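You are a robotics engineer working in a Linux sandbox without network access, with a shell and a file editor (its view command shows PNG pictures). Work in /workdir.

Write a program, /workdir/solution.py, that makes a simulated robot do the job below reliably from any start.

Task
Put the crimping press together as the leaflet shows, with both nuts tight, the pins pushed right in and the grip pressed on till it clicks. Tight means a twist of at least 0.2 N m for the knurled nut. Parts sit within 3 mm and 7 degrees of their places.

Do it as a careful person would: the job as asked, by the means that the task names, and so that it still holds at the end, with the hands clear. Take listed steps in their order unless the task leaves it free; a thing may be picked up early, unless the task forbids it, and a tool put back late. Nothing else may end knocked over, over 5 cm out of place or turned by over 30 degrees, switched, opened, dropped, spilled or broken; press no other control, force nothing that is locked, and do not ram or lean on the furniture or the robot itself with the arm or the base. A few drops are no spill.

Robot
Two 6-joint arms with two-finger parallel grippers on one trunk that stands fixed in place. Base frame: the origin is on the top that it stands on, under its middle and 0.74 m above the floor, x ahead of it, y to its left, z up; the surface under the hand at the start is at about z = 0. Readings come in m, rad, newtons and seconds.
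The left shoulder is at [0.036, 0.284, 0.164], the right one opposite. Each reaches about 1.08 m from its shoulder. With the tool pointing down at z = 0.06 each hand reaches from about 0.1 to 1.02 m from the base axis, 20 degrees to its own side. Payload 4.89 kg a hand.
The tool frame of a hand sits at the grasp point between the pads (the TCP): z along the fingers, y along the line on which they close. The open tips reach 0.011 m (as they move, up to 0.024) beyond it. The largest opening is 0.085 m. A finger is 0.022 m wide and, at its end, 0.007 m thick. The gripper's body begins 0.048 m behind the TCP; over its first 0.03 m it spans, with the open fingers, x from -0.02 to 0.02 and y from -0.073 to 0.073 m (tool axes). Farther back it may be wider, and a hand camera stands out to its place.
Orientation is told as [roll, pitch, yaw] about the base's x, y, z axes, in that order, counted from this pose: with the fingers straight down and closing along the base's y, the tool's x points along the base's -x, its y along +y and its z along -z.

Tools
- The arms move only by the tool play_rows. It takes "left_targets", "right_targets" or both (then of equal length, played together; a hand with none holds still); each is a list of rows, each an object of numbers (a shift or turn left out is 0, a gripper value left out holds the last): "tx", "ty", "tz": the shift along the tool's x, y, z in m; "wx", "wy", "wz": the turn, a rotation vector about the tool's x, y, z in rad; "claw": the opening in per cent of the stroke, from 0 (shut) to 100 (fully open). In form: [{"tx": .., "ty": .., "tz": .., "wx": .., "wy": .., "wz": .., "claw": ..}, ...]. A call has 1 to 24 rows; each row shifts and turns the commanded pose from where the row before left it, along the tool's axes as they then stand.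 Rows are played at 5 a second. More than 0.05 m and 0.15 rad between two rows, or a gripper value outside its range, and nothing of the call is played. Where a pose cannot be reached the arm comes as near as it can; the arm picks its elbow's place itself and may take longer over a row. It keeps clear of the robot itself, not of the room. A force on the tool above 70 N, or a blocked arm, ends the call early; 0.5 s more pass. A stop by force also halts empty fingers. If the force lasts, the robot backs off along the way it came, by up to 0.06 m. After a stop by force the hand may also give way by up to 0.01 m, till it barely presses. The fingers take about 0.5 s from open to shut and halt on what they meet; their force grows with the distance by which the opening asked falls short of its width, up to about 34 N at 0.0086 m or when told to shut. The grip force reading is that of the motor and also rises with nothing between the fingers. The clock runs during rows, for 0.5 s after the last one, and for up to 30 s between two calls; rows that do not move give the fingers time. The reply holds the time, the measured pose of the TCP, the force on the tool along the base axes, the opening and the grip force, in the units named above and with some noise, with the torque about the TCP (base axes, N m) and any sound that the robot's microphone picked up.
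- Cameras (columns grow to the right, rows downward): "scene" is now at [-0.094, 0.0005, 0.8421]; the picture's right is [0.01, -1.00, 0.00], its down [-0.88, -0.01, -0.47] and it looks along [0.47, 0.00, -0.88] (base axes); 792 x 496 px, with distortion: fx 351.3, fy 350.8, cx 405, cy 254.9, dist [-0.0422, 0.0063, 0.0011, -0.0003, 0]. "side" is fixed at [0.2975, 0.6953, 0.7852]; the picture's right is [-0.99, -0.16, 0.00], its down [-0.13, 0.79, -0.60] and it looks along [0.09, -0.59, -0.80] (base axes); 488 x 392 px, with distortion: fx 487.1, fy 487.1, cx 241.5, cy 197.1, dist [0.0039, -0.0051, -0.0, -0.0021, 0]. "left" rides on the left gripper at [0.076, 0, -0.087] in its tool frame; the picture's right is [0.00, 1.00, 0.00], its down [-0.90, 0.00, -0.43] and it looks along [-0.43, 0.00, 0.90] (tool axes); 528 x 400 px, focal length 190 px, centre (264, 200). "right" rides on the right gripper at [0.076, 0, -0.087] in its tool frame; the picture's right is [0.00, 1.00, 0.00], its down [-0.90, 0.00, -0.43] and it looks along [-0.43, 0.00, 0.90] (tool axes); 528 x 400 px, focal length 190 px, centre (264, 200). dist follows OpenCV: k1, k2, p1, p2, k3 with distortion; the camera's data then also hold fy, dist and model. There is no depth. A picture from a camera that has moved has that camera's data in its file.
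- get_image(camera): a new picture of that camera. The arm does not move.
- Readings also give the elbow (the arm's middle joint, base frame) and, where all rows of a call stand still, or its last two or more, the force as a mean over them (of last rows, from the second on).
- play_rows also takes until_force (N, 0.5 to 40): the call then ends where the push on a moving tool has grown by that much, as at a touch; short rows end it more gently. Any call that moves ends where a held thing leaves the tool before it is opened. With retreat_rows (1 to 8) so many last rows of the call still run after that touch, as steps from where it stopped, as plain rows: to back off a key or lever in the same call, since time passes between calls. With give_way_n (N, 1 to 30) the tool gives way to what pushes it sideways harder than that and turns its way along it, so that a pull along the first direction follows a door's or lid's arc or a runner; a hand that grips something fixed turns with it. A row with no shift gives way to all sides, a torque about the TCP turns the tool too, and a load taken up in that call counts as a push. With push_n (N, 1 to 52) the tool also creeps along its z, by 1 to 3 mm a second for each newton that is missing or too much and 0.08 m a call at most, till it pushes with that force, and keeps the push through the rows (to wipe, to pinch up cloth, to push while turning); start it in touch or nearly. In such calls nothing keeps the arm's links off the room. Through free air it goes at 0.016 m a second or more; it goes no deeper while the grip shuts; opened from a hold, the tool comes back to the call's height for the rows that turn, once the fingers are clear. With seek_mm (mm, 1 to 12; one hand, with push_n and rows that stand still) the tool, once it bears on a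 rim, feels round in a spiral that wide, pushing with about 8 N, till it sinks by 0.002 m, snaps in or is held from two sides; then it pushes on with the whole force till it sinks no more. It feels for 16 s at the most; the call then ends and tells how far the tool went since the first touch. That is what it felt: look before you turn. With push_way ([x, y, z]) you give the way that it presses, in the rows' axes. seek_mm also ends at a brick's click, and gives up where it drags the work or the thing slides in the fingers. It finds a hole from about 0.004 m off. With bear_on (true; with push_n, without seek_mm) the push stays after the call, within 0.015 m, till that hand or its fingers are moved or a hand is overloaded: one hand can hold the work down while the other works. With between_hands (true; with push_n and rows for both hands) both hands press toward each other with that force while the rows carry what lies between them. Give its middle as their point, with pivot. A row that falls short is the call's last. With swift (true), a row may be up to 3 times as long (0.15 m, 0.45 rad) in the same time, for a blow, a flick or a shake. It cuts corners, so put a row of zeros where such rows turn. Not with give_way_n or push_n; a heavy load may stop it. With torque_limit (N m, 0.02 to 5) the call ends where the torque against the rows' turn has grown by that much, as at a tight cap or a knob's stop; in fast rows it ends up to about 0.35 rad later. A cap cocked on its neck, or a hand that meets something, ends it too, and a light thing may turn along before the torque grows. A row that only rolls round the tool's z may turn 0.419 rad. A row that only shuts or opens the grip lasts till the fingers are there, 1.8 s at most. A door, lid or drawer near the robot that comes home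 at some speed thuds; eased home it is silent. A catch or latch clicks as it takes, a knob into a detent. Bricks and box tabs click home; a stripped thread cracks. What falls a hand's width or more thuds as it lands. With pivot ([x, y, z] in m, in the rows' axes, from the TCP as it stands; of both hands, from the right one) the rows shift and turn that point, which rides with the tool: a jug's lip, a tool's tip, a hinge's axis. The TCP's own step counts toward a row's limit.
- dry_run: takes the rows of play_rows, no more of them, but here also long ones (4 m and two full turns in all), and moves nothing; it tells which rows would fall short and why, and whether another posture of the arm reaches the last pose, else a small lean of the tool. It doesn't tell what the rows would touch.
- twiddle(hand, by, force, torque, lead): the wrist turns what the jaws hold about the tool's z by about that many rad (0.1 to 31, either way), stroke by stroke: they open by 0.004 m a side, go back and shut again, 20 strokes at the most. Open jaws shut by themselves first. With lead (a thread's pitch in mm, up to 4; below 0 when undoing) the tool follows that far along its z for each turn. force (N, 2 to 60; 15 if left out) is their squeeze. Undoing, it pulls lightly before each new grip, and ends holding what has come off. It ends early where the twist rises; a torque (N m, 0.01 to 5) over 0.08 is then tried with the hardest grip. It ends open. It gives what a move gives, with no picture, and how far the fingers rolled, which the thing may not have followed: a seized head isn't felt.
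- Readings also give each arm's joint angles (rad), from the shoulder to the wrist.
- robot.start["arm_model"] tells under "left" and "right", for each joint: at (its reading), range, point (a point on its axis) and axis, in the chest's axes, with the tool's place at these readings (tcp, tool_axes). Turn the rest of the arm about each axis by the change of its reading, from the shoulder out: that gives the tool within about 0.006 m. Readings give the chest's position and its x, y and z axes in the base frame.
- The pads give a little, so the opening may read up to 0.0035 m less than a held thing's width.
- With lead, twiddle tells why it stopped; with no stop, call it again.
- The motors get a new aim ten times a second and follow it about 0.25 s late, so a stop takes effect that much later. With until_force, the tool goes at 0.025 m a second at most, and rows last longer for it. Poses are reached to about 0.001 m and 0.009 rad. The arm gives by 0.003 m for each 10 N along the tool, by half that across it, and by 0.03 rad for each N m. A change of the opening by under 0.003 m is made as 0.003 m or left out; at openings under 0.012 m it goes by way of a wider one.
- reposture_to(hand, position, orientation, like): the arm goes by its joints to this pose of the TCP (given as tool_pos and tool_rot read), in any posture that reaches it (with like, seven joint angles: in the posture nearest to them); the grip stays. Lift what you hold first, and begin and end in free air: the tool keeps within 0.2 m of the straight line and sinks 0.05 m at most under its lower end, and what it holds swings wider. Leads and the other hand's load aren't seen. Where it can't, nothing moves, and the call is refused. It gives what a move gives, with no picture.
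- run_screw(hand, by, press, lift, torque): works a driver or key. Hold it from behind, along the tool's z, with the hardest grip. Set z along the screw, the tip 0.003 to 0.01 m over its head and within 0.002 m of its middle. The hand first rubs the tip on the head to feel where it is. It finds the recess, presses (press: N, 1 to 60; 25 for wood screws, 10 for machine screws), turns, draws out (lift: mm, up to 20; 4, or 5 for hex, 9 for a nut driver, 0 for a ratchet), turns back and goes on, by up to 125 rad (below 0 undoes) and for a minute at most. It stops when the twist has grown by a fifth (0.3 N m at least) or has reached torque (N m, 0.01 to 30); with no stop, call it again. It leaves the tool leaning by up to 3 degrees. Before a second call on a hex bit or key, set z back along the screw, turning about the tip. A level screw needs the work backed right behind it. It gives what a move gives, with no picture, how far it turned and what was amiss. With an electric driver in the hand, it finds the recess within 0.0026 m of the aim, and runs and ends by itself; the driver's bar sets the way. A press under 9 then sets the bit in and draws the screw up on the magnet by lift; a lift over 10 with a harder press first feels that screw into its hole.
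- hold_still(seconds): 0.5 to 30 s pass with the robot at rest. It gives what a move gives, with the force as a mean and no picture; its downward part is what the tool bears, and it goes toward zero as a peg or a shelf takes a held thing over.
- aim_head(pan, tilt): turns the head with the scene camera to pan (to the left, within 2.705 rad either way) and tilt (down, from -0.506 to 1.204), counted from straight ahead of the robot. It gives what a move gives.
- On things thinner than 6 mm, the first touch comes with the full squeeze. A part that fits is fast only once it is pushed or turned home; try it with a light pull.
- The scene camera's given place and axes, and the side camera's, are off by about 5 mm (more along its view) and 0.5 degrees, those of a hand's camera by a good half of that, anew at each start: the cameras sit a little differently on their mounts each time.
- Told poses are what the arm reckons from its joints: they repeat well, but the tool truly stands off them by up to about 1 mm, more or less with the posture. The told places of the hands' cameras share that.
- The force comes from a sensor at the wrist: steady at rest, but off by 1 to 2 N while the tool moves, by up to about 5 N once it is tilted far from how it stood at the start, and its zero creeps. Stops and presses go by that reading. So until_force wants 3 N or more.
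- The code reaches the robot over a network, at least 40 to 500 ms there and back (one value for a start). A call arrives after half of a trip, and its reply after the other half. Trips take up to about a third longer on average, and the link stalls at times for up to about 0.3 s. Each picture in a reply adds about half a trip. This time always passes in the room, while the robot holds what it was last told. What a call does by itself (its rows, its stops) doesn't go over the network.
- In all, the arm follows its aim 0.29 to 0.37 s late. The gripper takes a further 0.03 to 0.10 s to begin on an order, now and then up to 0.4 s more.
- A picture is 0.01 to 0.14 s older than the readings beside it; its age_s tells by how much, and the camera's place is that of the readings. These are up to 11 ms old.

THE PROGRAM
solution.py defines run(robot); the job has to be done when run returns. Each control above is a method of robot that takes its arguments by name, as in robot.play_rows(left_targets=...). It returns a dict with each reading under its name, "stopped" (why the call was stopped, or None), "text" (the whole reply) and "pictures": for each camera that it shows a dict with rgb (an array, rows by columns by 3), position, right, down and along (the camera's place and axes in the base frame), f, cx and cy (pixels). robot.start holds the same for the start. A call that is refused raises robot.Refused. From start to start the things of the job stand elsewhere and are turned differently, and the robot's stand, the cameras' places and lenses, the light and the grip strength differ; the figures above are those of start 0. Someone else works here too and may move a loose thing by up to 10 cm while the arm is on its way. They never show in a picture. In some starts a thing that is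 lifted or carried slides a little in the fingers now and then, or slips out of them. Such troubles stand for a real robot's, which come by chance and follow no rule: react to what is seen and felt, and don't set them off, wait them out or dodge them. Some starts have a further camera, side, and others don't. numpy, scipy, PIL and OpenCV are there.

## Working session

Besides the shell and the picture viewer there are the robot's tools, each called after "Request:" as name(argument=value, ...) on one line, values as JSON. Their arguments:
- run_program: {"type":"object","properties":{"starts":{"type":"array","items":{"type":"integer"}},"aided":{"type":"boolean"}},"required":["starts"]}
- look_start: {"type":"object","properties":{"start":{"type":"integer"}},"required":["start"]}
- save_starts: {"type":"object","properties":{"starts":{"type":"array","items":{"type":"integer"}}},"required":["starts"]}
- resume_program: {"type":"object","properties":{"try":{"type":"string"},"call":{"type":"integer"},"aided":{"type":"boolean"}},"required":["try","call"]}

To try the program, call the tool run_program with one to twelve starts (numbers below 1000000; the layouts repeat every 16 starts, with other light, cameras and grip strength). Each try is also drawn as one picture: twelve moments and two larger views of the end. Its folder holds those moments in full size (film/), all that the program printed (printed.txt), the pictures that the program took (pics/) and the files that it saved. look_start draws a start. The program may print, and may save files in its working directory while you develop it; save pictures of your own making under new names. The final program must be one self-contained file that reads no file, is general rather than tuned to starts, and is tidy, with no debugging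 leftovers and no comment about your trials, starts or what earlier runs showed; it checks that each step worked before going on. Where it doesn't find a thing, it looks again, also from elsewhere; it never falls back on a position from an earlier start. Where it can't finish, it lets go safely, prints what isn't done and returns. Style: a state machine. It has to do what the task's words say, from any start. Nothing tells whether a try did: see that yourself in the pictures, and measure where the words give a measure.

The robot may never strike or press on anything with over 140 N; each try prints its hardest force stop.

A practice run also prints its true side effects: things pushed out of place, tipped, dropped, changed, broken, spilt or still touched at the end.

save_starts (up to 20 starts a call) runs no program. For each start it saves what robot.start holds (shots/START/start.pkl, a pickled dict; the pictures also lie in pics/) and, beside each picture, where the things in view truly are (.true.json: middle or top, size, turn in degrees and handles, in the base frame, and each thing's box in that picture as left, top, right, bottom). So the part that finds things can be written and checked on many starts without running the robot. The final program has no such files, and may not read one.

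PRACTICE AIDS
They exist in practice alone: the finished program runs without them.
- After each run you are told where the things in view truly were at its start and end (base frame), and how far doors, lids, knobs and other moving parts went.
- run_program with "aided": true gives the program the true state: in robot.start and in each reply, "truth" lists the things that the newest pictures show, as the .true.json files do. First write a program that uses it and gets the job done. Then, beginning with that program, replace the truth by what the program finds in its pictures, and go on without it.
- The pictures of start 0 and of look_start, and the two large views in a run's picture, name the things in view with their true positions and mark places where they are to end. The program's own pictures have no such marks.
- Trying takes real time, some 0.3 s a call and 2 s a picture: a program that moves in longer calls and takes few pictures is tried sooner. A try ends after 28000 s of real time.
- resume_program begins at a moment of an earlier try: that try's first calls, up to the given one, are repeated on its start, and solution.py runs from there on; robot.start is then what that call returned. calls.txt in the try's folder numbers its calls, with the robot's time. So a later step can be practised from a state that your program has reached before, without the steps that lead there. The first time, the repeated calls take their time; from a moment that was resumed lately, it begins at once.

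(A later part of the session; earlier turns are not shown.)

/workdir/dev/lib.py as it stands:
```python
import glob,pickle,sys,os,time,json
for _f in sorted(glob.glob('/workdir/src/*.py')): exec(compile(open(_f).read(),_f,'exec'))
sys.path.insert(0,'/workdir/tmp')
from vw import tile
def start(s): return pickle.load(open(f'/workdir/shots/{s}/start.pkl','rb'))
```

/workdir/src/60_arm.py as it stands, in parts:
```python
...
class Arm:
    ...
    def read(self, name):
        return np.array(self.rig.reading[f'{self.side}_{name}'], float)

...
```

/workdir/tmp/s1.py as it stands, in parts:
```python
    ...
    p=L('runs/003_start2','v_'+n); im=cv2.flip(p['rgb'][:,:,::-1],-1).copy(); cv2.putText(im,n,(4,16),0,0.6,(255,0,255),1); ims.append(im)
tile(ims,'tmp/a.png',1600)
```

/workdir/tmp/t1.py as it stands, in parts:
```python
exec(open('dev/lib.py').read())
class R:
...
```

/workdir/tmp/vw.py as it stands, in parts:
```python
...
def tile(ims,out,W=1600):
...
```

Request:
run_program(starts=[2,5,6,7,8,9,10,11,12,13,14,15])

```text
start 2: the program ran to its end; ended at 45 s after 26 calls; force stops 0; side effects: none; picture: runs/006_start2/film.png
truly, at the start (base frame, m): anvil die middle [0.423, 0.214, 0.02], turned 101.0 degrees; die pin middle [0.463, 0.115, 0.057], turned -90.0 degrees; spring seat middle [0.203, 0.08, 0.011], turned -19.0 degrees; return spring middle [0.308, -0.201, 0.029], turned 129.0 degrees; guide bush middle [0.388, -0.073, 0.019], turned -88.0 degrees; spring seat middle [0.242, 0.179, 0.015], turned -24.0 degrees; return spring middle [0.336, 0.145, 0.029], turned -136.0 degrees; guide bush middle [0.404, 0.035, 0.019], turned -148.0 degrees; ram plate middle [0.34, 0.292, 0.017], turned -82.0 degrees; crimping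 punch middle [0.512, 0.228, 0.025], turned 136.0 degrees; thrust cap middle [0.144, -0.327, 0.016], turned -180.0 degrees; press head middle [0.45, -0.065, 0.029], turned -90.0 degrees; cam lever middle [0.435, -0.297, 0.047], turned -90.0 degrees; pivot pin middle [0.35, -0.24, 0.025], turned -90.0 degrees; knurled nut middle [0.23, -0.104, 0.017], turned -41.0 degrees; knurled nut middle [0.283, -0.276, 0.017], turned 134.0 degrees
truly, at the end (base frame, m): anvil die middle [0.423, 0.214, 0.02], turned 101.0 degrees; die pin middle [0.463, 0.115, 0.057], turned -90.0 degrees; spring seat middle [0.203, 0.08, 0.011], turned -19.0 degrees; return spring middle [0.308, -0.201, 0.029], turned 129.0 degrees; guide bush middle [0.388, -0.073, 0.019], turned -88.0 degrees; spring seat middle [0.242, 0.179, 0.015], turned -24.0 degrees; return spring middle [0.336, 0.145, 0.029], turned -136.0 degrees; guide bush middle [0.404, 0.035, 0.019], turned -148.0 degrees; ram plate middle [0.34, 0.292, 0.017], turned -82.0 degrees; crimping punch middle [0.512, 0.228, 0.025], turned 136.0 degrees; thrust cap middle [0.144, -0.327, 0.016], turned -180.0 degrees; press head middle [0.45, -0.065, 0.029], turned -90.0 degrees; cam lever middle [0.435, -0.297, 0.047], turned -90.0 degrees; pivot pin middle [0.35, -0.24, 0.025], turned -90.0 degrees; knurled nut middle [0.23, -0.104, 0.017], turned -41.0 degrees; knurled nut middle [0.283, -0.276, 0.017], turned 134.0 degrees
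clock 44.6 real 67.51419997215271

start 5: the program ran to its end; ended at 42 s after 26 calls; force stops 0; side effects: none; picture: runs/006_start5/film.png
truly, at the start (base frame, m): anvil die middle [0.275, 0.205, 0.02], turned -179.0 degrees; die pin middle [0.463, 0.215, 0.057], turned -90.0 degrees; spring seat middle [0.211, 0.008, 0.015], turned 168.0 degrees; return spring middle [0.235, 0.055, 0.029], turned 1.0 degrees; guide bush middle [0.491, 0.168, 0.019], turned 37.0 degrees; spring seat middle [0.423, 0.3, 0.015], turned 160.0 degrees; return spring middle [0.228, 0.135, 0.029], turned 123.0 degrees; guide bush middle [0.389, 0.18, 0.019], turned 42.0 degrees; ram plate middle [0.3, 0.403, 0.017], turned -49.0 degrees; crimping punch middle [0.199, 0.251, 0.025], turned 69.0 degrees; thrust cap middle [0.27, -0.272, 0.025], turned 25.0 degrees; press head middle [0.45, 0.035, 0.029], turned -90.0 degrees; cam lever middle [0.435, -0.196, 0.047], turned -90.0 degrees; pivot pin middle [0.35, -0.14, 0.025], turned -90.0 degrees; knurled nut middle [0.309, -0.097, 0.017], turned 107.0 degrees; knurled nut middle [0.245, -0.17, 0.017], turned 145.0 degrees
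truly, at the end (base frame, m): anvil die middle [0.275, 0.205, 0.02], turned -179.0 degrees; die pin middle [0.463, 0.215, 0.057], turned -90.0 degrees; spring seat middle [0.211, 0.008, 0.015], turned 168.0 degrees; return spring middle [0.235, 0.055, 0.029], turned 1.0 degrees; guide bush middle [0.491, 0.168, 0.019], turned 37.0 degrees; spring seat middle [0.423, 0.3, 0.015], turned 160.0 degrees; return spring middle [0.228, 0.135, 0.029], turned 123.0 degrees; guide bush middle [0.389, 0.18, 0.019], turned 42.0 degrees; ram plate middle [0.3, 0.403, 0.017], turned -49.0 degrees; crimping punch middle [0.199, 0.251, 0.025], turned 69.0 degrees; thrust cap middle [0.27, -0.272, 0.025], turned 25.0 degrees; press head middle [0.45, 0.035, 0.029], turned -90.0 degrees; cam lever middle [0.435, -0.196, 0.047], turned -90.0 degrees; pivot pin middle [0.35, -0.14, 0.025], turned -90.0 degrees; knurled nut middle [0.309, -0.097, 0.017], turned 107.0 degrees; knurled nut middle [0.245, -0.17, 0.017], turned 145.0 degrees
clock 41.9 real 60.09226083755493

start 6: the program ran to its end; ended at 44 s after 26 calls; force stops 0; side effects: none; picture: runs/006_start6/film.png
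truly, at the start (base frame, m): anvil die middle [0.223, -0.016, 0.02], turned 141.0 degrees; die pin middle [0.463, 0.115, 0.057], turned -90.0 degrees; spring seat middle [0.203, 0.09, 0.012], turned 57.0 degrees; return spring middle [0.325, 0.095, 0.029], turned -90.0 degrees; guide bush middle [0.488, 0.008, 0.019], turned -50.0 degrees; spring seat middle [0.425, 0.199, 0.015], turned 74.0 degrees; return spring middle [0.284, 0.074, 0.029], turned 95.0 degrees; guide bush middle [0.385, 0.12, 0.019], turned -19.0 degrees; ram plate middle [0.28, 0.284, 0.017], turned 145.0 degrees; crimping punch middle [0.481, 0.259, 0.034], turned -61.0 degrees; thrust cap middle [0.177, -0.399, 0.016], turned -55.0 degrees; press head middle [0.427, -0.099, 0.029], turned -90.0 degrees; cam lever middle [0.435, -0.297, 0.047], turned -90.0 degrees; pivot pin middle [0.35, -0.24, 0.025], turned -90.0 degrees; knurled nut middle [0.194, -0.249, 0.013], turned -89.0 degrees; knurled nut middle [0.231, -0.298, 0.017], turned -10.0 degrees
truly, at the end (base frame, m): anvil die middle [0.223, -0.016, 0.02], turned 141.0 degrees; die pin middle [0.463, 0.115, 0.057], turned -90.0 degrees; spring seat middle [0.203, 0.09, 0.012], turned 57.0 degrees; return spring middle [0.325, 0.095, 0.029], turned -90.0 degrees; guide bush middle [0.488, 0.008, 0.019], turned -50.0 degrees; spring seat middle [0.425, 0.199, 0.015], turned 74.0 degrees; return spring middle [0.284, 0.074, 0.029], turned 95.0 degrees; guide bush middle [0.385, 0.12, 0.019], turned -19.0 degrees; ram plate middle [0.28, 0.284, 0.017], turned 145.0 degrees; crimping punch middle [0.481, 0.259, 0.034], turned -61.0 degrees; thrust cap middle [0.177, -0.399, 0.016], turned -55.0 degrees; press head middle [0.427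, -0.099, 0.029], turned -90.0 degrees; cam lever middle [0.435, -0.297, 0.047], turned -90.0 degrees; pivot pin middle [0.35, -0.24, 0.025], turned -90.0 degrees; knurled nut middle [0.194, -0.249, 0.013], turned -89.0 degrees; knurled nut middle [0.231, -0.298, 0.017], turned -10.0 degrees
clock 43.5 real 56.15141177177429

start 7: the program ran to its end; ended at 44 s after 26 calls; force stops 0; side effects: none; picture: runs/006_start7/film.png
truly, at the start (base frame, m): anvil die middle [0.231, 0.101, 0.02], turned 35.0 degrees; die pin middle [0.463, 0.115, 0.057], turned -90.0 degrees; spring seat middle [0.321, 0.061, 0.015], turned 85.0 degrees; return spring middle [0.221, 0.045, 0.029], turned 102.0 degrees; guide bush middle [0.403, -0.155, 0.019], turned 123.0 degrees; spring seat middle [0.229, 0.254, 0.015], turned -114.0 degrees; return spring middle [0.427, 0.204, 0.029], turned 43.0 degrees; guide bush middle [0.397, 0.139, 0.019], turned 11.0 degrees; ram plate middle [0.376, 0.291, 0.017], turned -29.0 degrees; crimping punch middle [0.51, 0.197, 0.025], turned -92.0 degrees; thrust cap middle [0.194, -0.41, 0.019], turned -179.0 degrees; press head middle [0.45, -0.065, 0.029], turned -90.0 degrees; cam lever middle [0.435, -0.297, 0.047], turned -90.0 degrees; pivot pin middle [0.35, -0.24, 0.025], turned -90.0 degrees; knurled nut middle [0.214, -0.178, 0.017], turned 126.0 degrees; knurled nut middle [0.293, -0.259, 0.017], turned 81.0 degrees
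truly, at the end (base frame, m): anvil die middle [0.231, 0.101, 0.02], turned 35.0 degrees; die pin middle [0.463, 0.115, 0.057], turned -90.0 degrees; spring seat middle [0.321, 0.061, 0.015], turned 85.0 degrees; return spring middle [0.221, 0.045, 0.029], turned 102.0 degrees; guide bush middle [0.403, -0.155, 0.019], turned 123.0 degrees; spring seat middle [0.229, 0.254, 0.015], turned -114.0 degrees; return spring middle [0.427, 0.204, 0.029], turned 43.0 degrees; guide bush middle [0.397, 0.139, 0.019], turned 11.0 degrees; ram plate middle [0.376, 0.291, 0.017], turned -29.0 degrees; crimping punch middle [0.51, 0.197, 0.025], turned -92.0 degrees; thrust cap middle [0.194, -0.41, 0.019], turned -179.0 degrees; press head middle [0.45, -0.065, 0.029], turned -90.0 degrees; cam lever middle [0.435, -0.297, 0.047], turned -90.0 degrees; pivot pin middle [0.35, -0.24, 0.025], turned -90.0 degrees; knurled nut middle [0.214, -0.178, 0.017], turned 126.0 degrees; knurled nut middle [0.293, -0.259, 0.017], turned 81.0 degrees
clock 43.8 real 61.88035035133362

start 8: the program ran to its end; ended at 46 s after 26 calls; force stops 0; side effects: none; picture: runs/006_start8/film.png
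truly, at the start (base frame, m): anvil die middle [0.211, 0.277, 0.02], turned 130.0 degrees; die pin middle [0.463, 0.115, 0.057], turned -90.0 degrees; spring seat middle [0.282, 0.168, 0.015], turned -114.0 degrees; return spring middle [0.179, -0.169, 0.011], turned -91.0 degrees; guide bush middle [0.404, 0.158, 0.019], turned -153.0 degrees; spring seat middle [0.213, 0.168, 0.015], turned -81.0 degrees; return spring middle [0.315, 0.096, 0.029], turned 113.0 degrees; guide bush middle [0.401, -0.054, 0.019], turned -4.0 degrees; ram plate middle [0.357, 0.299, 0.017], turned -56.0 degrees; crimping punch middle [0.511, 0.266, 0.025], turned 12.0 degrees; thrust cap middle [0.259, -0.438, 0.025], turned -4.0 degrees; press head middle [0.45, -0.065, 0.029], turned -90.0 degrees; cam lever middle [0.435, -0.296, 0.047], turned -90.0 degrees; pivot pin middle [0.35, -0.24, 0.025], turned -90.0 degrees; knurled nut middle [0.228, -0.235, 0.017], turned -169.0 degrees; knurled nut middle [0.291, -0.286, 0.017], turned -26.0 degrees
truly, at the end (base frame, m): anvil die middle [0.211, 0.277, 0.02], turned 130.0 degrees; die pin middle [0.463, 0.115, 0.057], turned -90.0 degrees; spring seat middle [0.282, 0.168, 0.015], turned -114.0 degrees; return spring middle [0.179, -0.169, 0.011], turned -91.0 degrees; guide bush middle [0.404, 0.158, 0.019], turned -153.0 degrees; spring seat middle [0.213, 0.168, 0.015], turned -81.0 degrees; return spring middle [0.315, 0.096, 0.029], turned 113.0 degrees; guide bush middle [0.401, -0.054, 0.019], turned -4.0 degrees; ram plate middle [0.357, 0.299, 0.017], turned -56.0 degrees; crimping punch middle [0.511, 0.266, 0.025], turned 12.0 degrees; thrust cap middle [0.259, -0.438, 0.025], turned -4.0 degrees; press head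 middle [0.45, -0.065, 0.029], turned -90.0 degrees; cam lever middle [0.435, -0.296, 0.047], turned -90.0 degrees; pivot pin middle [0.35, -0.24, 0.025], turned -90.0 degrees; knurled nut middle [0.228, -0.235, 0.017], turned -169.0 degrees; knurled nut middle [0.291, -0.286, 0.017], turned -26.0 degrees
clock 45.6 real 58.618589878082275

start 9: the program ran to its end; ended at 50 s after 26 calls; force stops 0; side effects: none; picture: runs/006_start9/film.png
truly, at the start (base frame, m): anvil die middle [0.226, 0.312, 0.02], turned -65.0 degrees; die pin middle [0.463, 0.165, 0.057], turned -90.0 degrees; spring seat middle [0.234, 0.183, 0.015], turned -126.0 degrees; return spring middle [0.325, 0.145, 0.029], turned -90.0 degrees; guide bush middle [0.392, 0.176, 0.019], turned 105.0 degrees; spring seat middle [0.217, 0.056, 0.015], turned -28.0 degrees; return spring middle [0.218, 0.236, 0.029], turned -32.0 degrees; guide bush middle [0.404, 0.099, 0.019], turned 44.0 degrees; ram plate middle [0.385, 0.342, 0.017], turned 179.0 degrees; crimping punch middle [0.283, 0.123, 0.034], turned 140.0 degrees; thrust cap middle [0.287, -0.275, 0.025], turned -89.0 degrees; press head middle [0.45, -0.015, 0.029], turned -90.0 degrees; cam lever middle [0.435, -0.247, 0.047], turned -90.0 degrees; pivot pin middle [0.35, -0.19, 0.025], turned -90.0 degrees; knurled nut middle [0.2, -0.19, 0.011], turned 124.0 degrees; knurled nut middle [0.196, -0.236, 0.013], turned 89.0 degrees
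truly, at the end (base frame, m): anvil die middle [0.226, 0.312, 0.02], turned -65.0 degrees; die pin middle [0.463, 0.165, 0.057], turned -90.0 degrees; spring seat middle [0.234, 0.183, 0.015], turned -126.0 degrees; return spring middle [0.325, 0.145, 0.029], turned -90.0 degrees; guide bush middle [0.392, 0.176, 0.019], turned 105.0 degrees; spring seat middle [0.217, 0.056, 0.015], turned -28.0 degrees; return spring middle [0.218, 0.236, 0.029], turned -32.0 degrees; guide bush middle [0.404, 0.099, 0.019], turned 44.0 degrees; ram plate middle [0.385, 0.342, 0.017], turned 179.0 degrees; crimping punch middle [0.283, 0.123, 0.034], turned 140.0 degrees; thrust cap middle [0.287, -0.275, 0.025], turned -89.0 degrees; press head middle [0.45, -0.015, 0.029], turned -90.0 degrees; cam lever middle [0.435, -0.247, 0.047], turned -90.0 degrees; pivot pin middle [0.35, -0.19, 0.025], turned -90.0 degrees; knurled nut middle [0.2, -0.19, 0.011], turned 124.0 degrees; knurled nut middle [0.196, -0.236, 0.013], turned 89.0 degrees
clock 48.9 real 71.5872130393982

start 10: the program ran to its end; ended at 42 s after 26 calls; force stops 0; side effects: none; picture: runs/006_start10/film.png
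truly, at the start (base frame, m): anvil die middle [0.199, 0.094, 0.017], turned -90.0 degrees; die pin middle [0.463, 0.065, 0.057], turned -90.0 degrees; spring seat middle [0.288, 0.124, 0.015], turned -120.0 degrees; return spring middle [0.231, -0.136, 0.029], turned -108.0 degrees; guide bush middle [0.412, 0.063, 0.019], turned -41.0 degrees; spring seat middle [0.214, 0.224, 0.015], turned -21.0 degrees; return spring middle [0.282, 0.031, 0.029], turned 15.0 degrees; guide bush middle [0.438, 0.007, 0.019], turned -76.0 degrees; ram plate middle [0.331, 0.222, 0.017], turned 34.0 degrees; crimping punch middle [0.51, 0.199, 0.025], turned 96.0 degrees; thrust cap middle [0.281, -0.421, 0.025], turned 165.0 degrees; press head middle [0.45, -0.115, 0.029], turned -90.0 degrees; cam lever middle [0.435, -0.347, 0.047], turned -90.0 degrees; pivot pin middle [0.35, -0.29, 0.025], turned -90.0 degrees; knurled nut middle [0.22, -0.237, 0.017], turned -95.0 degrees; knurled nut middle [0.212, -0.323, 0.017], turned 117.0 degrees
truly, at the end (base frame, m): anvil die middle [0.199, 0.094, 0.017], turned -90.0 degrees; die pin middle [0.463, 0.065, 0.057], turned -90.0 degrees; spring seat middle [0.288, 0.124, 0.015], turned -120.0 degrees; return spring middle [0.231, -0.136, 0.029], turned -108.0 degrees; guide bush middle [0.412, 0.063, 0.019], turned -41.0 degrees; spring seat middle [0.214, 0.224, 0.015], turned -21.0 degrees; return spring middle [0.282, 0.031, 0.029], turned 15.0 degrees; guide bush middle [0.438, 0.007, 0.019], turned -76.0 degrees; ram plate middle [0.331, 0.222, 0.017], turned 34.0 degrees; crimping punch middle [0.51, 0.199, 0.025], turned 96.0 degrees; thrust cap middle [0.281, -0.421, 0.025], turned 165.0 degrees; press head middle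 [0.45, -0.115, 0.029], turned -90.0 degrees; cam lever middle [0.435, -0.347, 0.047], turned -90.0 degrees; pivot pin middle [0.35, -0.29, 0.025], turned -90.0 degrees; knurled nut middle [0.22, -0.237, 0.017], turned -95.0 degrees; knurled nut middle [0.212, -0.323, 0.017], turned 117.0 degrees
clock 42.1 real 68.36981296539307

start 11: the program ran to its end; ended at 51 s after 26 calls; force stops 0; side effects: none; picture: runs/006_start11/film.png
truly, at the start (base frame, m): anvil die middle [0.211, 0.272, 0.02], turned -16.0 degrees; die pin middle [0.463, 0.115, 0.057], turned -90.0 degrees; spring seat middle [0.307, 0.073, 0.015], turned -169.0 degrees; return spring middle [0.234, -0.098, 0.029], turned 25.0 degrees; guide bush middle [0.495, -0.039, 0.019], turned -105.0 degrees; spring seat middle [0.411, 0.163, 0.015], turned -137.0 degrees; return spring middle [0.294, 0.141, 0.029], turned -89.0 degrees; guide bush middle [0.355, 0.139, 0.019], turned 26.0 degrees; ram plate middle [0.363, 0.291, 0.017], turned 141.0 degrees; crimping punch middle [0.231, 0.032, 0.034], turned 128.0 degrees; thrust cap middle [0.264, -0.393, 0.025], turned -14.0 degrees; press head middle [0.409, -0.089, 0.029], turned -96.0 degrees; cam lever middle [0.435, -0.296, 0.047], turned -90.0 degrees; pivot pin middle [0.35, -0.24, 0.025], turned -90.0 degrees; knurled nut middle [0.201, -0.265, 0.011], turned 118.0 degrees; knurled nut middle [0.255, -0.28, 0.017], turned -90.0 degrees
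truly, at the end (base frame, m): anvil die middle [0.211, 0.272, 0.02], turned -16.0 degrees; die pin middle [0.463, 0.115, 0.057], turned -90.0 degrees; spring seat middle [0.307, 0.073, 0.015], turned -169.0 degrees; return spring middle [0.234, -0.098, 0.029], turned 25.0 degrees; guide bush middle [0.495, -0.039, 0.019], turned -105.0 degrees; spring seat middle [0.411, 0.163, 0.015], turned -137.0 degrees; return spring middle [0.294, 0.141, 0.029], turned -89.0 degrees; guide bush middle [0.355, 0.139, 0.019], turned 26.0 degrees; ram plate middle [0.363, 0.291, 0.017], turned 141.0 degrees; crimping punch middle [0.231, 0.032, 0.034], turned 128.0 degrees; thrust cap middle [0.264, -0.393, 0.025], turned -14.0 degrees; press head middle [0.409, -0.089, 0.029], turned -96.0 degrees; cam lever middle [0.435, -0.296, 0.047], turned -90.0 degrees; pivot pin middle [0.35, -0.24, 0.025], turned -90.0 degrees; knurled nut middle [0.201, -0.265, 0.011], turned 118.0 degrees; knurled nut middle [0.255, -0.28, 0.017], turned -90.0 degrees
clock 50.2 real 64.11836886405945

start 12: the program ran to its end; ended at 39 s after 26 calls; force stops 0; side effects: none; picture: runs/006_start12/film.png
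truly, at the start (base frame, m): anvil die middle [0.309, 0.144, 0.02], turned -29.0 degrees; die pin middle [0.463, 0.115, 0.057], turned -90.0 degrees; spring seat middle [0.198, 0.074, 0.006], turned 124.0 degrees; return spring middle [0.253, 0.227, 0.029], turned -178.0 degrees; guide bush middle [0.494, -0.117, 0.019], turned -163.0 degrees; spring seat middle [0.221, 0.276, 0.015], turned -90.0 degrees; return spring middle [0.228, -0.117, 0.029], turned 95.0 degrees; guide bush middle [0.411, 0.1, 0.019], turned -40.0 degrees; ram plate middle [0.395, 0.291, 0.017], turned 17.0 degrees; crimping punch middle [0.409, 0.195, 0.034], turned 156.0 degrees; thrust cap middle [0.223, -0.341, 0.025], turned -107.0 degrees; press head middle [0.42, -0.092, 0.029], turned 108.0 degrees; cam lever middle [0.435, -0.297, 0.047], turned -90.0 degrees; pivot pin middle [0.35, -0.24, 0.025], turned -90.0 degrees; knurled nut middle [0.283, -0.215, 0.017], turned 38.0 degrees; knurled nut middle [0.236, -0.289, 0.017], turned -25.0 degrees
truly, at the end (base frame, m): anvil die middle [0.309, 0.144, 0.02], turned -29.0 degrees; die pin middle [0.463, 0.115, 0.057], turned -90.0 degrees; spring seat middle [0.198, 0.074, 0.006], turned 124.0 degrees; return spring middle [0.253, 0.227, 0.029], turned -178.0 degrees; guide bush middle [0.494, -0.117, 0.019], turned -163.0 degrees; spring seat middle [0.221, 0.276, 0.015], turned -90.0 degrees; return spring middle [0.228, -0.117, 0.029], turned 95.0 degrees; guide bush middle [0.411, 0.1, 0.019], turned -40.0 degrees; ram plate middle [0.395, 0.291, 0.017], turned 17.0 degrees; crimping punch middle [0.409, 0.195, 0.034], turned 156.0 degrees; thrust cap middle [0.223, -0.341, 0.025], turned -107.0 degrees; press head middle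 [0.42, -0.092, 0.029], turned 108.0 degrees; cam lever middle [0.435, -0.297, 0.047], turned -90.0 degrees; pivot pin middle [0.35, -0.24, 0.025], turned -90.0 degrees; knurled nut middle [0.283, -0.215, 0.017], turned 38.0 degrees; knurled nut middle [0.236, -0.289, 0.017], turned -25.0 degrees
clock 39.1 real 59.027238845825195

start 13: the program ran to its end; ended at 41 s after 26 calls; force stops 0; side effects: none; picture: runs/006_start13/film.png
truly, at the start (base frame, m): anvil die middle [0.219, 0.025, 0.02], turned -143.0 degrees; die pin middle [0.463, 0.115, 0.057], turned -90.0 degrees; spring seat middle [0.241, 0.195, 0.015], turned -62.0 degrees; return spring middle [0.217, 0.271, 0.029], turned -136.0 degrees; guide bush middle [0.396, 0.018, 0.019], turned -163.0 degrees; spring seat middle [0.204, 0.128, 0.012], turned 74.0 degrees; return spring middle [0.459, 0.27, 0.029], turned 39.0 degrees; guide bush middle [0.484, 0.057, 0.019], turned 160.0 degrees; ram plate middle [0.374, 0.283, 0.017], turned -66.0 degrees; crimping punch middle [0.301, 0.149, 0.034], turned 15.0 degrees; thrust cap middle [0.211, -0.425, 0.025], turned 72.0 degrees; press head middle [0.483, -0.069, 0.029], turned -84.0 degrees; cam lever middle [0.435, -0.297, 0.047], turned -90.0 degrees; pivot pin middle [0.35, -0.24, 0.025], turned -90.0 degrees; knurled nut middle [0.197, -0.205, 0.008], turned 145.0 degrees; knurled nut middle [0.2, -0.283, 0.01], turned -22.0 degrees
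truly, at the end (base frame, m): anvil die middle [0.219, 0.025, 0.02], turned -143.0 degrees; die pin middle [0.463, 0.115, 0.057], turned -90.0 degrees; spring seat middle [0.241, 0.195, 0.015], turned -62.0 degrees; return spring middle [0.217, 0.271, 0.029], turned -136.0 degrees; guide bush middle [0.396, 0.018, 0.019], turned -163.0 degrees; spring seat middle [0.204, 0.128, 0.012], turned 74.0 degrees; return spring middle [0.459, 0.27, 0.029], turned 39.0 degrees; guide bush middle [0.484, 0.057, 0.019], turned 160.0 degrees; ram plate middle [0.374, 0.283, 0.017], turned -66.0 degrees; crimping punch middle [0.301, 0.149, 0.034], turned 15.0 degrees; thrust cap middle [0.211, -0.425, 0.025], turned 72.0 degrees; press head middle [0.483, -0.069, 0.029], turned -84.0 degrees; cam lever middle [0.435, -0.297, 0.047], turned -90.0 degrees; pivot pin middle [0.35, -0.24, 0.025], turned -90.0 degrees; knurled nut middle [0.197, -0.205, 0.008], turned 145.0 degrees; knurled nut middle [0.2, -0.283, 0.01], turned -22.0 degrees
clock 40.5 real 56.23408269882202

start 14: the program ran to its end; ended at 41 s after 26 calls; force stops 0; side effects: none; picture: runs/006_start14/film.png
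truly, at the start (base frame, m): anvil die middle [0.28, 0.261, 0.02], turned -15.0 degrees; die pin middle [0.463, 0.215, 0.057], turned -90.0 degrees; spring seat middle [0.225, 0.054, 0.015], turned -18.0 degrees; return spring middle [0.408, 0.279, 0.029], turned 141.0 degrees; guide bush middle [0.44, 0.156, 0.019], turned -163.0 degrees; spring seat middle [0.256, 0.366, 0.015], turned 91.0 degrees; return spring middle [0.23, 0.007, 0.029], turned 163.0 degrees; guide bush middle [0.497, 0.182, 0.019], turned 4.0 degrees; ram plate middle [0.402, 0.428, 0.016], turned 48.0 degrees; crimping punch middle [0.51, 0.332, 0.025], turned -179.0 degrees; thrust cap middle [0.074, -0.261, 0.016], turned -137.0 degrees; press head middle [0.45, 0.035, 0.029], turned -90.0 degrees; cam lever middle [0.435, -0.197, 0.047], turned -90.0 degrees; pivot pin middle [0.35, -0.14, 0.025], turned -90.0 degrees; knurled nut middle [0.317, -0.098, 0.017], turned -156.0 degrees; knurled nut middle [0.255, -0.18, 0.017], turned -90.0 degrees
truly, at the end (base frame, m): anvil die middle [0.28, 0.261, 0.02], turned -15.0 degrees; die pin middle [0.463, 0.215, 0.057], turned -90.0 degrees; spring seat middle [0.225, 0.054, 0.015], turned -18.0 degrees; return spring middle [0.408, 0.279, 0.029], turned 141.0 degrees; guide bush middle [0.44, 0.156, 0.019], turned -163.0 degrees; spring seat middle [0.256, 0.366, 0.015], turned 91.0 degrees; return spring middle [0.23, 0.007, 0.029], turned 163.0 degrees; guide bush middle [0.497, 0.182, 0.019], turned 4.0 degrees; ram plate middle [0.402, 0.428, 0.016], turned 48.0 degrees; crimping punch middle [0.51, 0.332, 0.025], turned -179.0 degrees; thrust cap middle [0.074, -0.261, 0.016], turned -137.0 degrees; press head middle [0.45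, 0.035, 0.029], turned -90.0 degrees; cam lever middle [0.435, -0.197, 0.047], turned -90.0 degrees; pivot pin middle [0.35, -0.14, 0.025], turned -90.0 degrees; knurled nut middle [0.317, -0.098, 0.017], turned -156.0 degrees; knurled nut middle [0.255, -0.18, 0.017], turned -90.0 degrees
clock 40.9 real 60.302666664123535

start 15: the program ran to its end; ended at 40 s after 26 calls; force stops 0; side effects: none; picture: runs/006_start15/film.png
truly, at the start (base frame, m): anvil die middle [0.223, 0.005, 0.02], turned -86.0 degrees; die pin middle [0.463, 0.215, 0.057], turned -90.0 degrees; spring seat middle [0.483, 0.299, 0.015], turned -92.0 degrees; return spring middle [0.3, 0.212, 0.029], turned -30.0 degrees; guide bush middle [0.423, 0.172, 0.019], turned 158.0 degrees; spring seat middle [0.225, 0.213, 0.015], turned 0.0 degrees; return spring middle [0.174, 0.132, 0.011], turned -90.0 degrees; guide bush middle [0.411, 0.113, 0.019], turned -170.0 degrees; ram plate middle [0.259, 0.377, 0.017], turned -71.0 degrees; crimping punch middle [0.215, 0.25, 0.034], turned 33.0 degrees; thrust cap middle [0.102, -0.256, 0.016], turned -19.0 degrees; press head middle [0.473, -0.024, 0.029], turned -99.0 degrees; cam lever middle [0.435, -0.197, 0.047], turned -90.0 degrees; pivot pin middle [0.35, -0.14, 0.025], turned -90.0 degrees; knurled nut middle [0.302, -0.178, 0.017], turned 76.0 degrees; knurled nut middle [0.199, -0.145, 0.009], turned 16.0 degrees
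truly, at the end (base frame, m): anvil die middle [0.223, 0.005, 0.02], turned -86.0 degrees; die pin middle [0.463, 0.215, 0.057], turned -90.0 degrees; spring seat middle [0.483, 0.299, 0.015], turned -92.0 degrees; return spring middle [0.3, 0.212, 0.029], turned -30.0 degrees; guide bush middle [0.423, 0.172, 0.019], turned 158.0 degrees; spring seat middle [0.225, 0.213, 0.015], turned 0.0 degrees; return spring middle [0.174, 0.132, 0.011], turned -90.0 degrees; guide bush middle [0.411, 0.113, 0.019], turned -170.0 degrees; ram plate middle [0.259, 0.377, 0.017], turned -71.0 degrees; crimping punch middle [0.215, 0.25, 0.034], turned 33.0 degrees; thrust cap middle [0.102, -0.256, 0.016], turned -19.0 degrees; press head middle [0.473, -0.024, 0.029], turned -99.0 degrees; cam lever middle [0.435, -0.197, 0.047], turned -90.0 degrees; pivot pin middle [0.35, -0.14, 0.025], turned -90.0 degrees; knurled nut middle [0.302, -0.178, 0.017], turned 76.0 degrees; knurled nut middle [0.199, -0.145, 0.009], turned 16.0 degrees
clock 39.8 real 63.761335134506226
```

```bash
cd /workdir; cat > tmp/s2.py <<'E'
exec(open('dev/lib.py').read())
d=pickle.load(open(glob.glob(f'runs/00[56]_start{sys.argv[1]}/survey.pkl')[0],'rb'))
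ims=[]
for v in d['views']:
    im=cv2.flip(v['shot']['rgb'][:,:,::-1],-1).copy(); cv2.putText(im,v['side']+v['name'],(4,16),0,0.6,(255,0,255),1); ims.append(im)
tile(ims,'tmp/a.png',1600)
E
python3 tmp/s2.py 0
```

```text
(no output)
```

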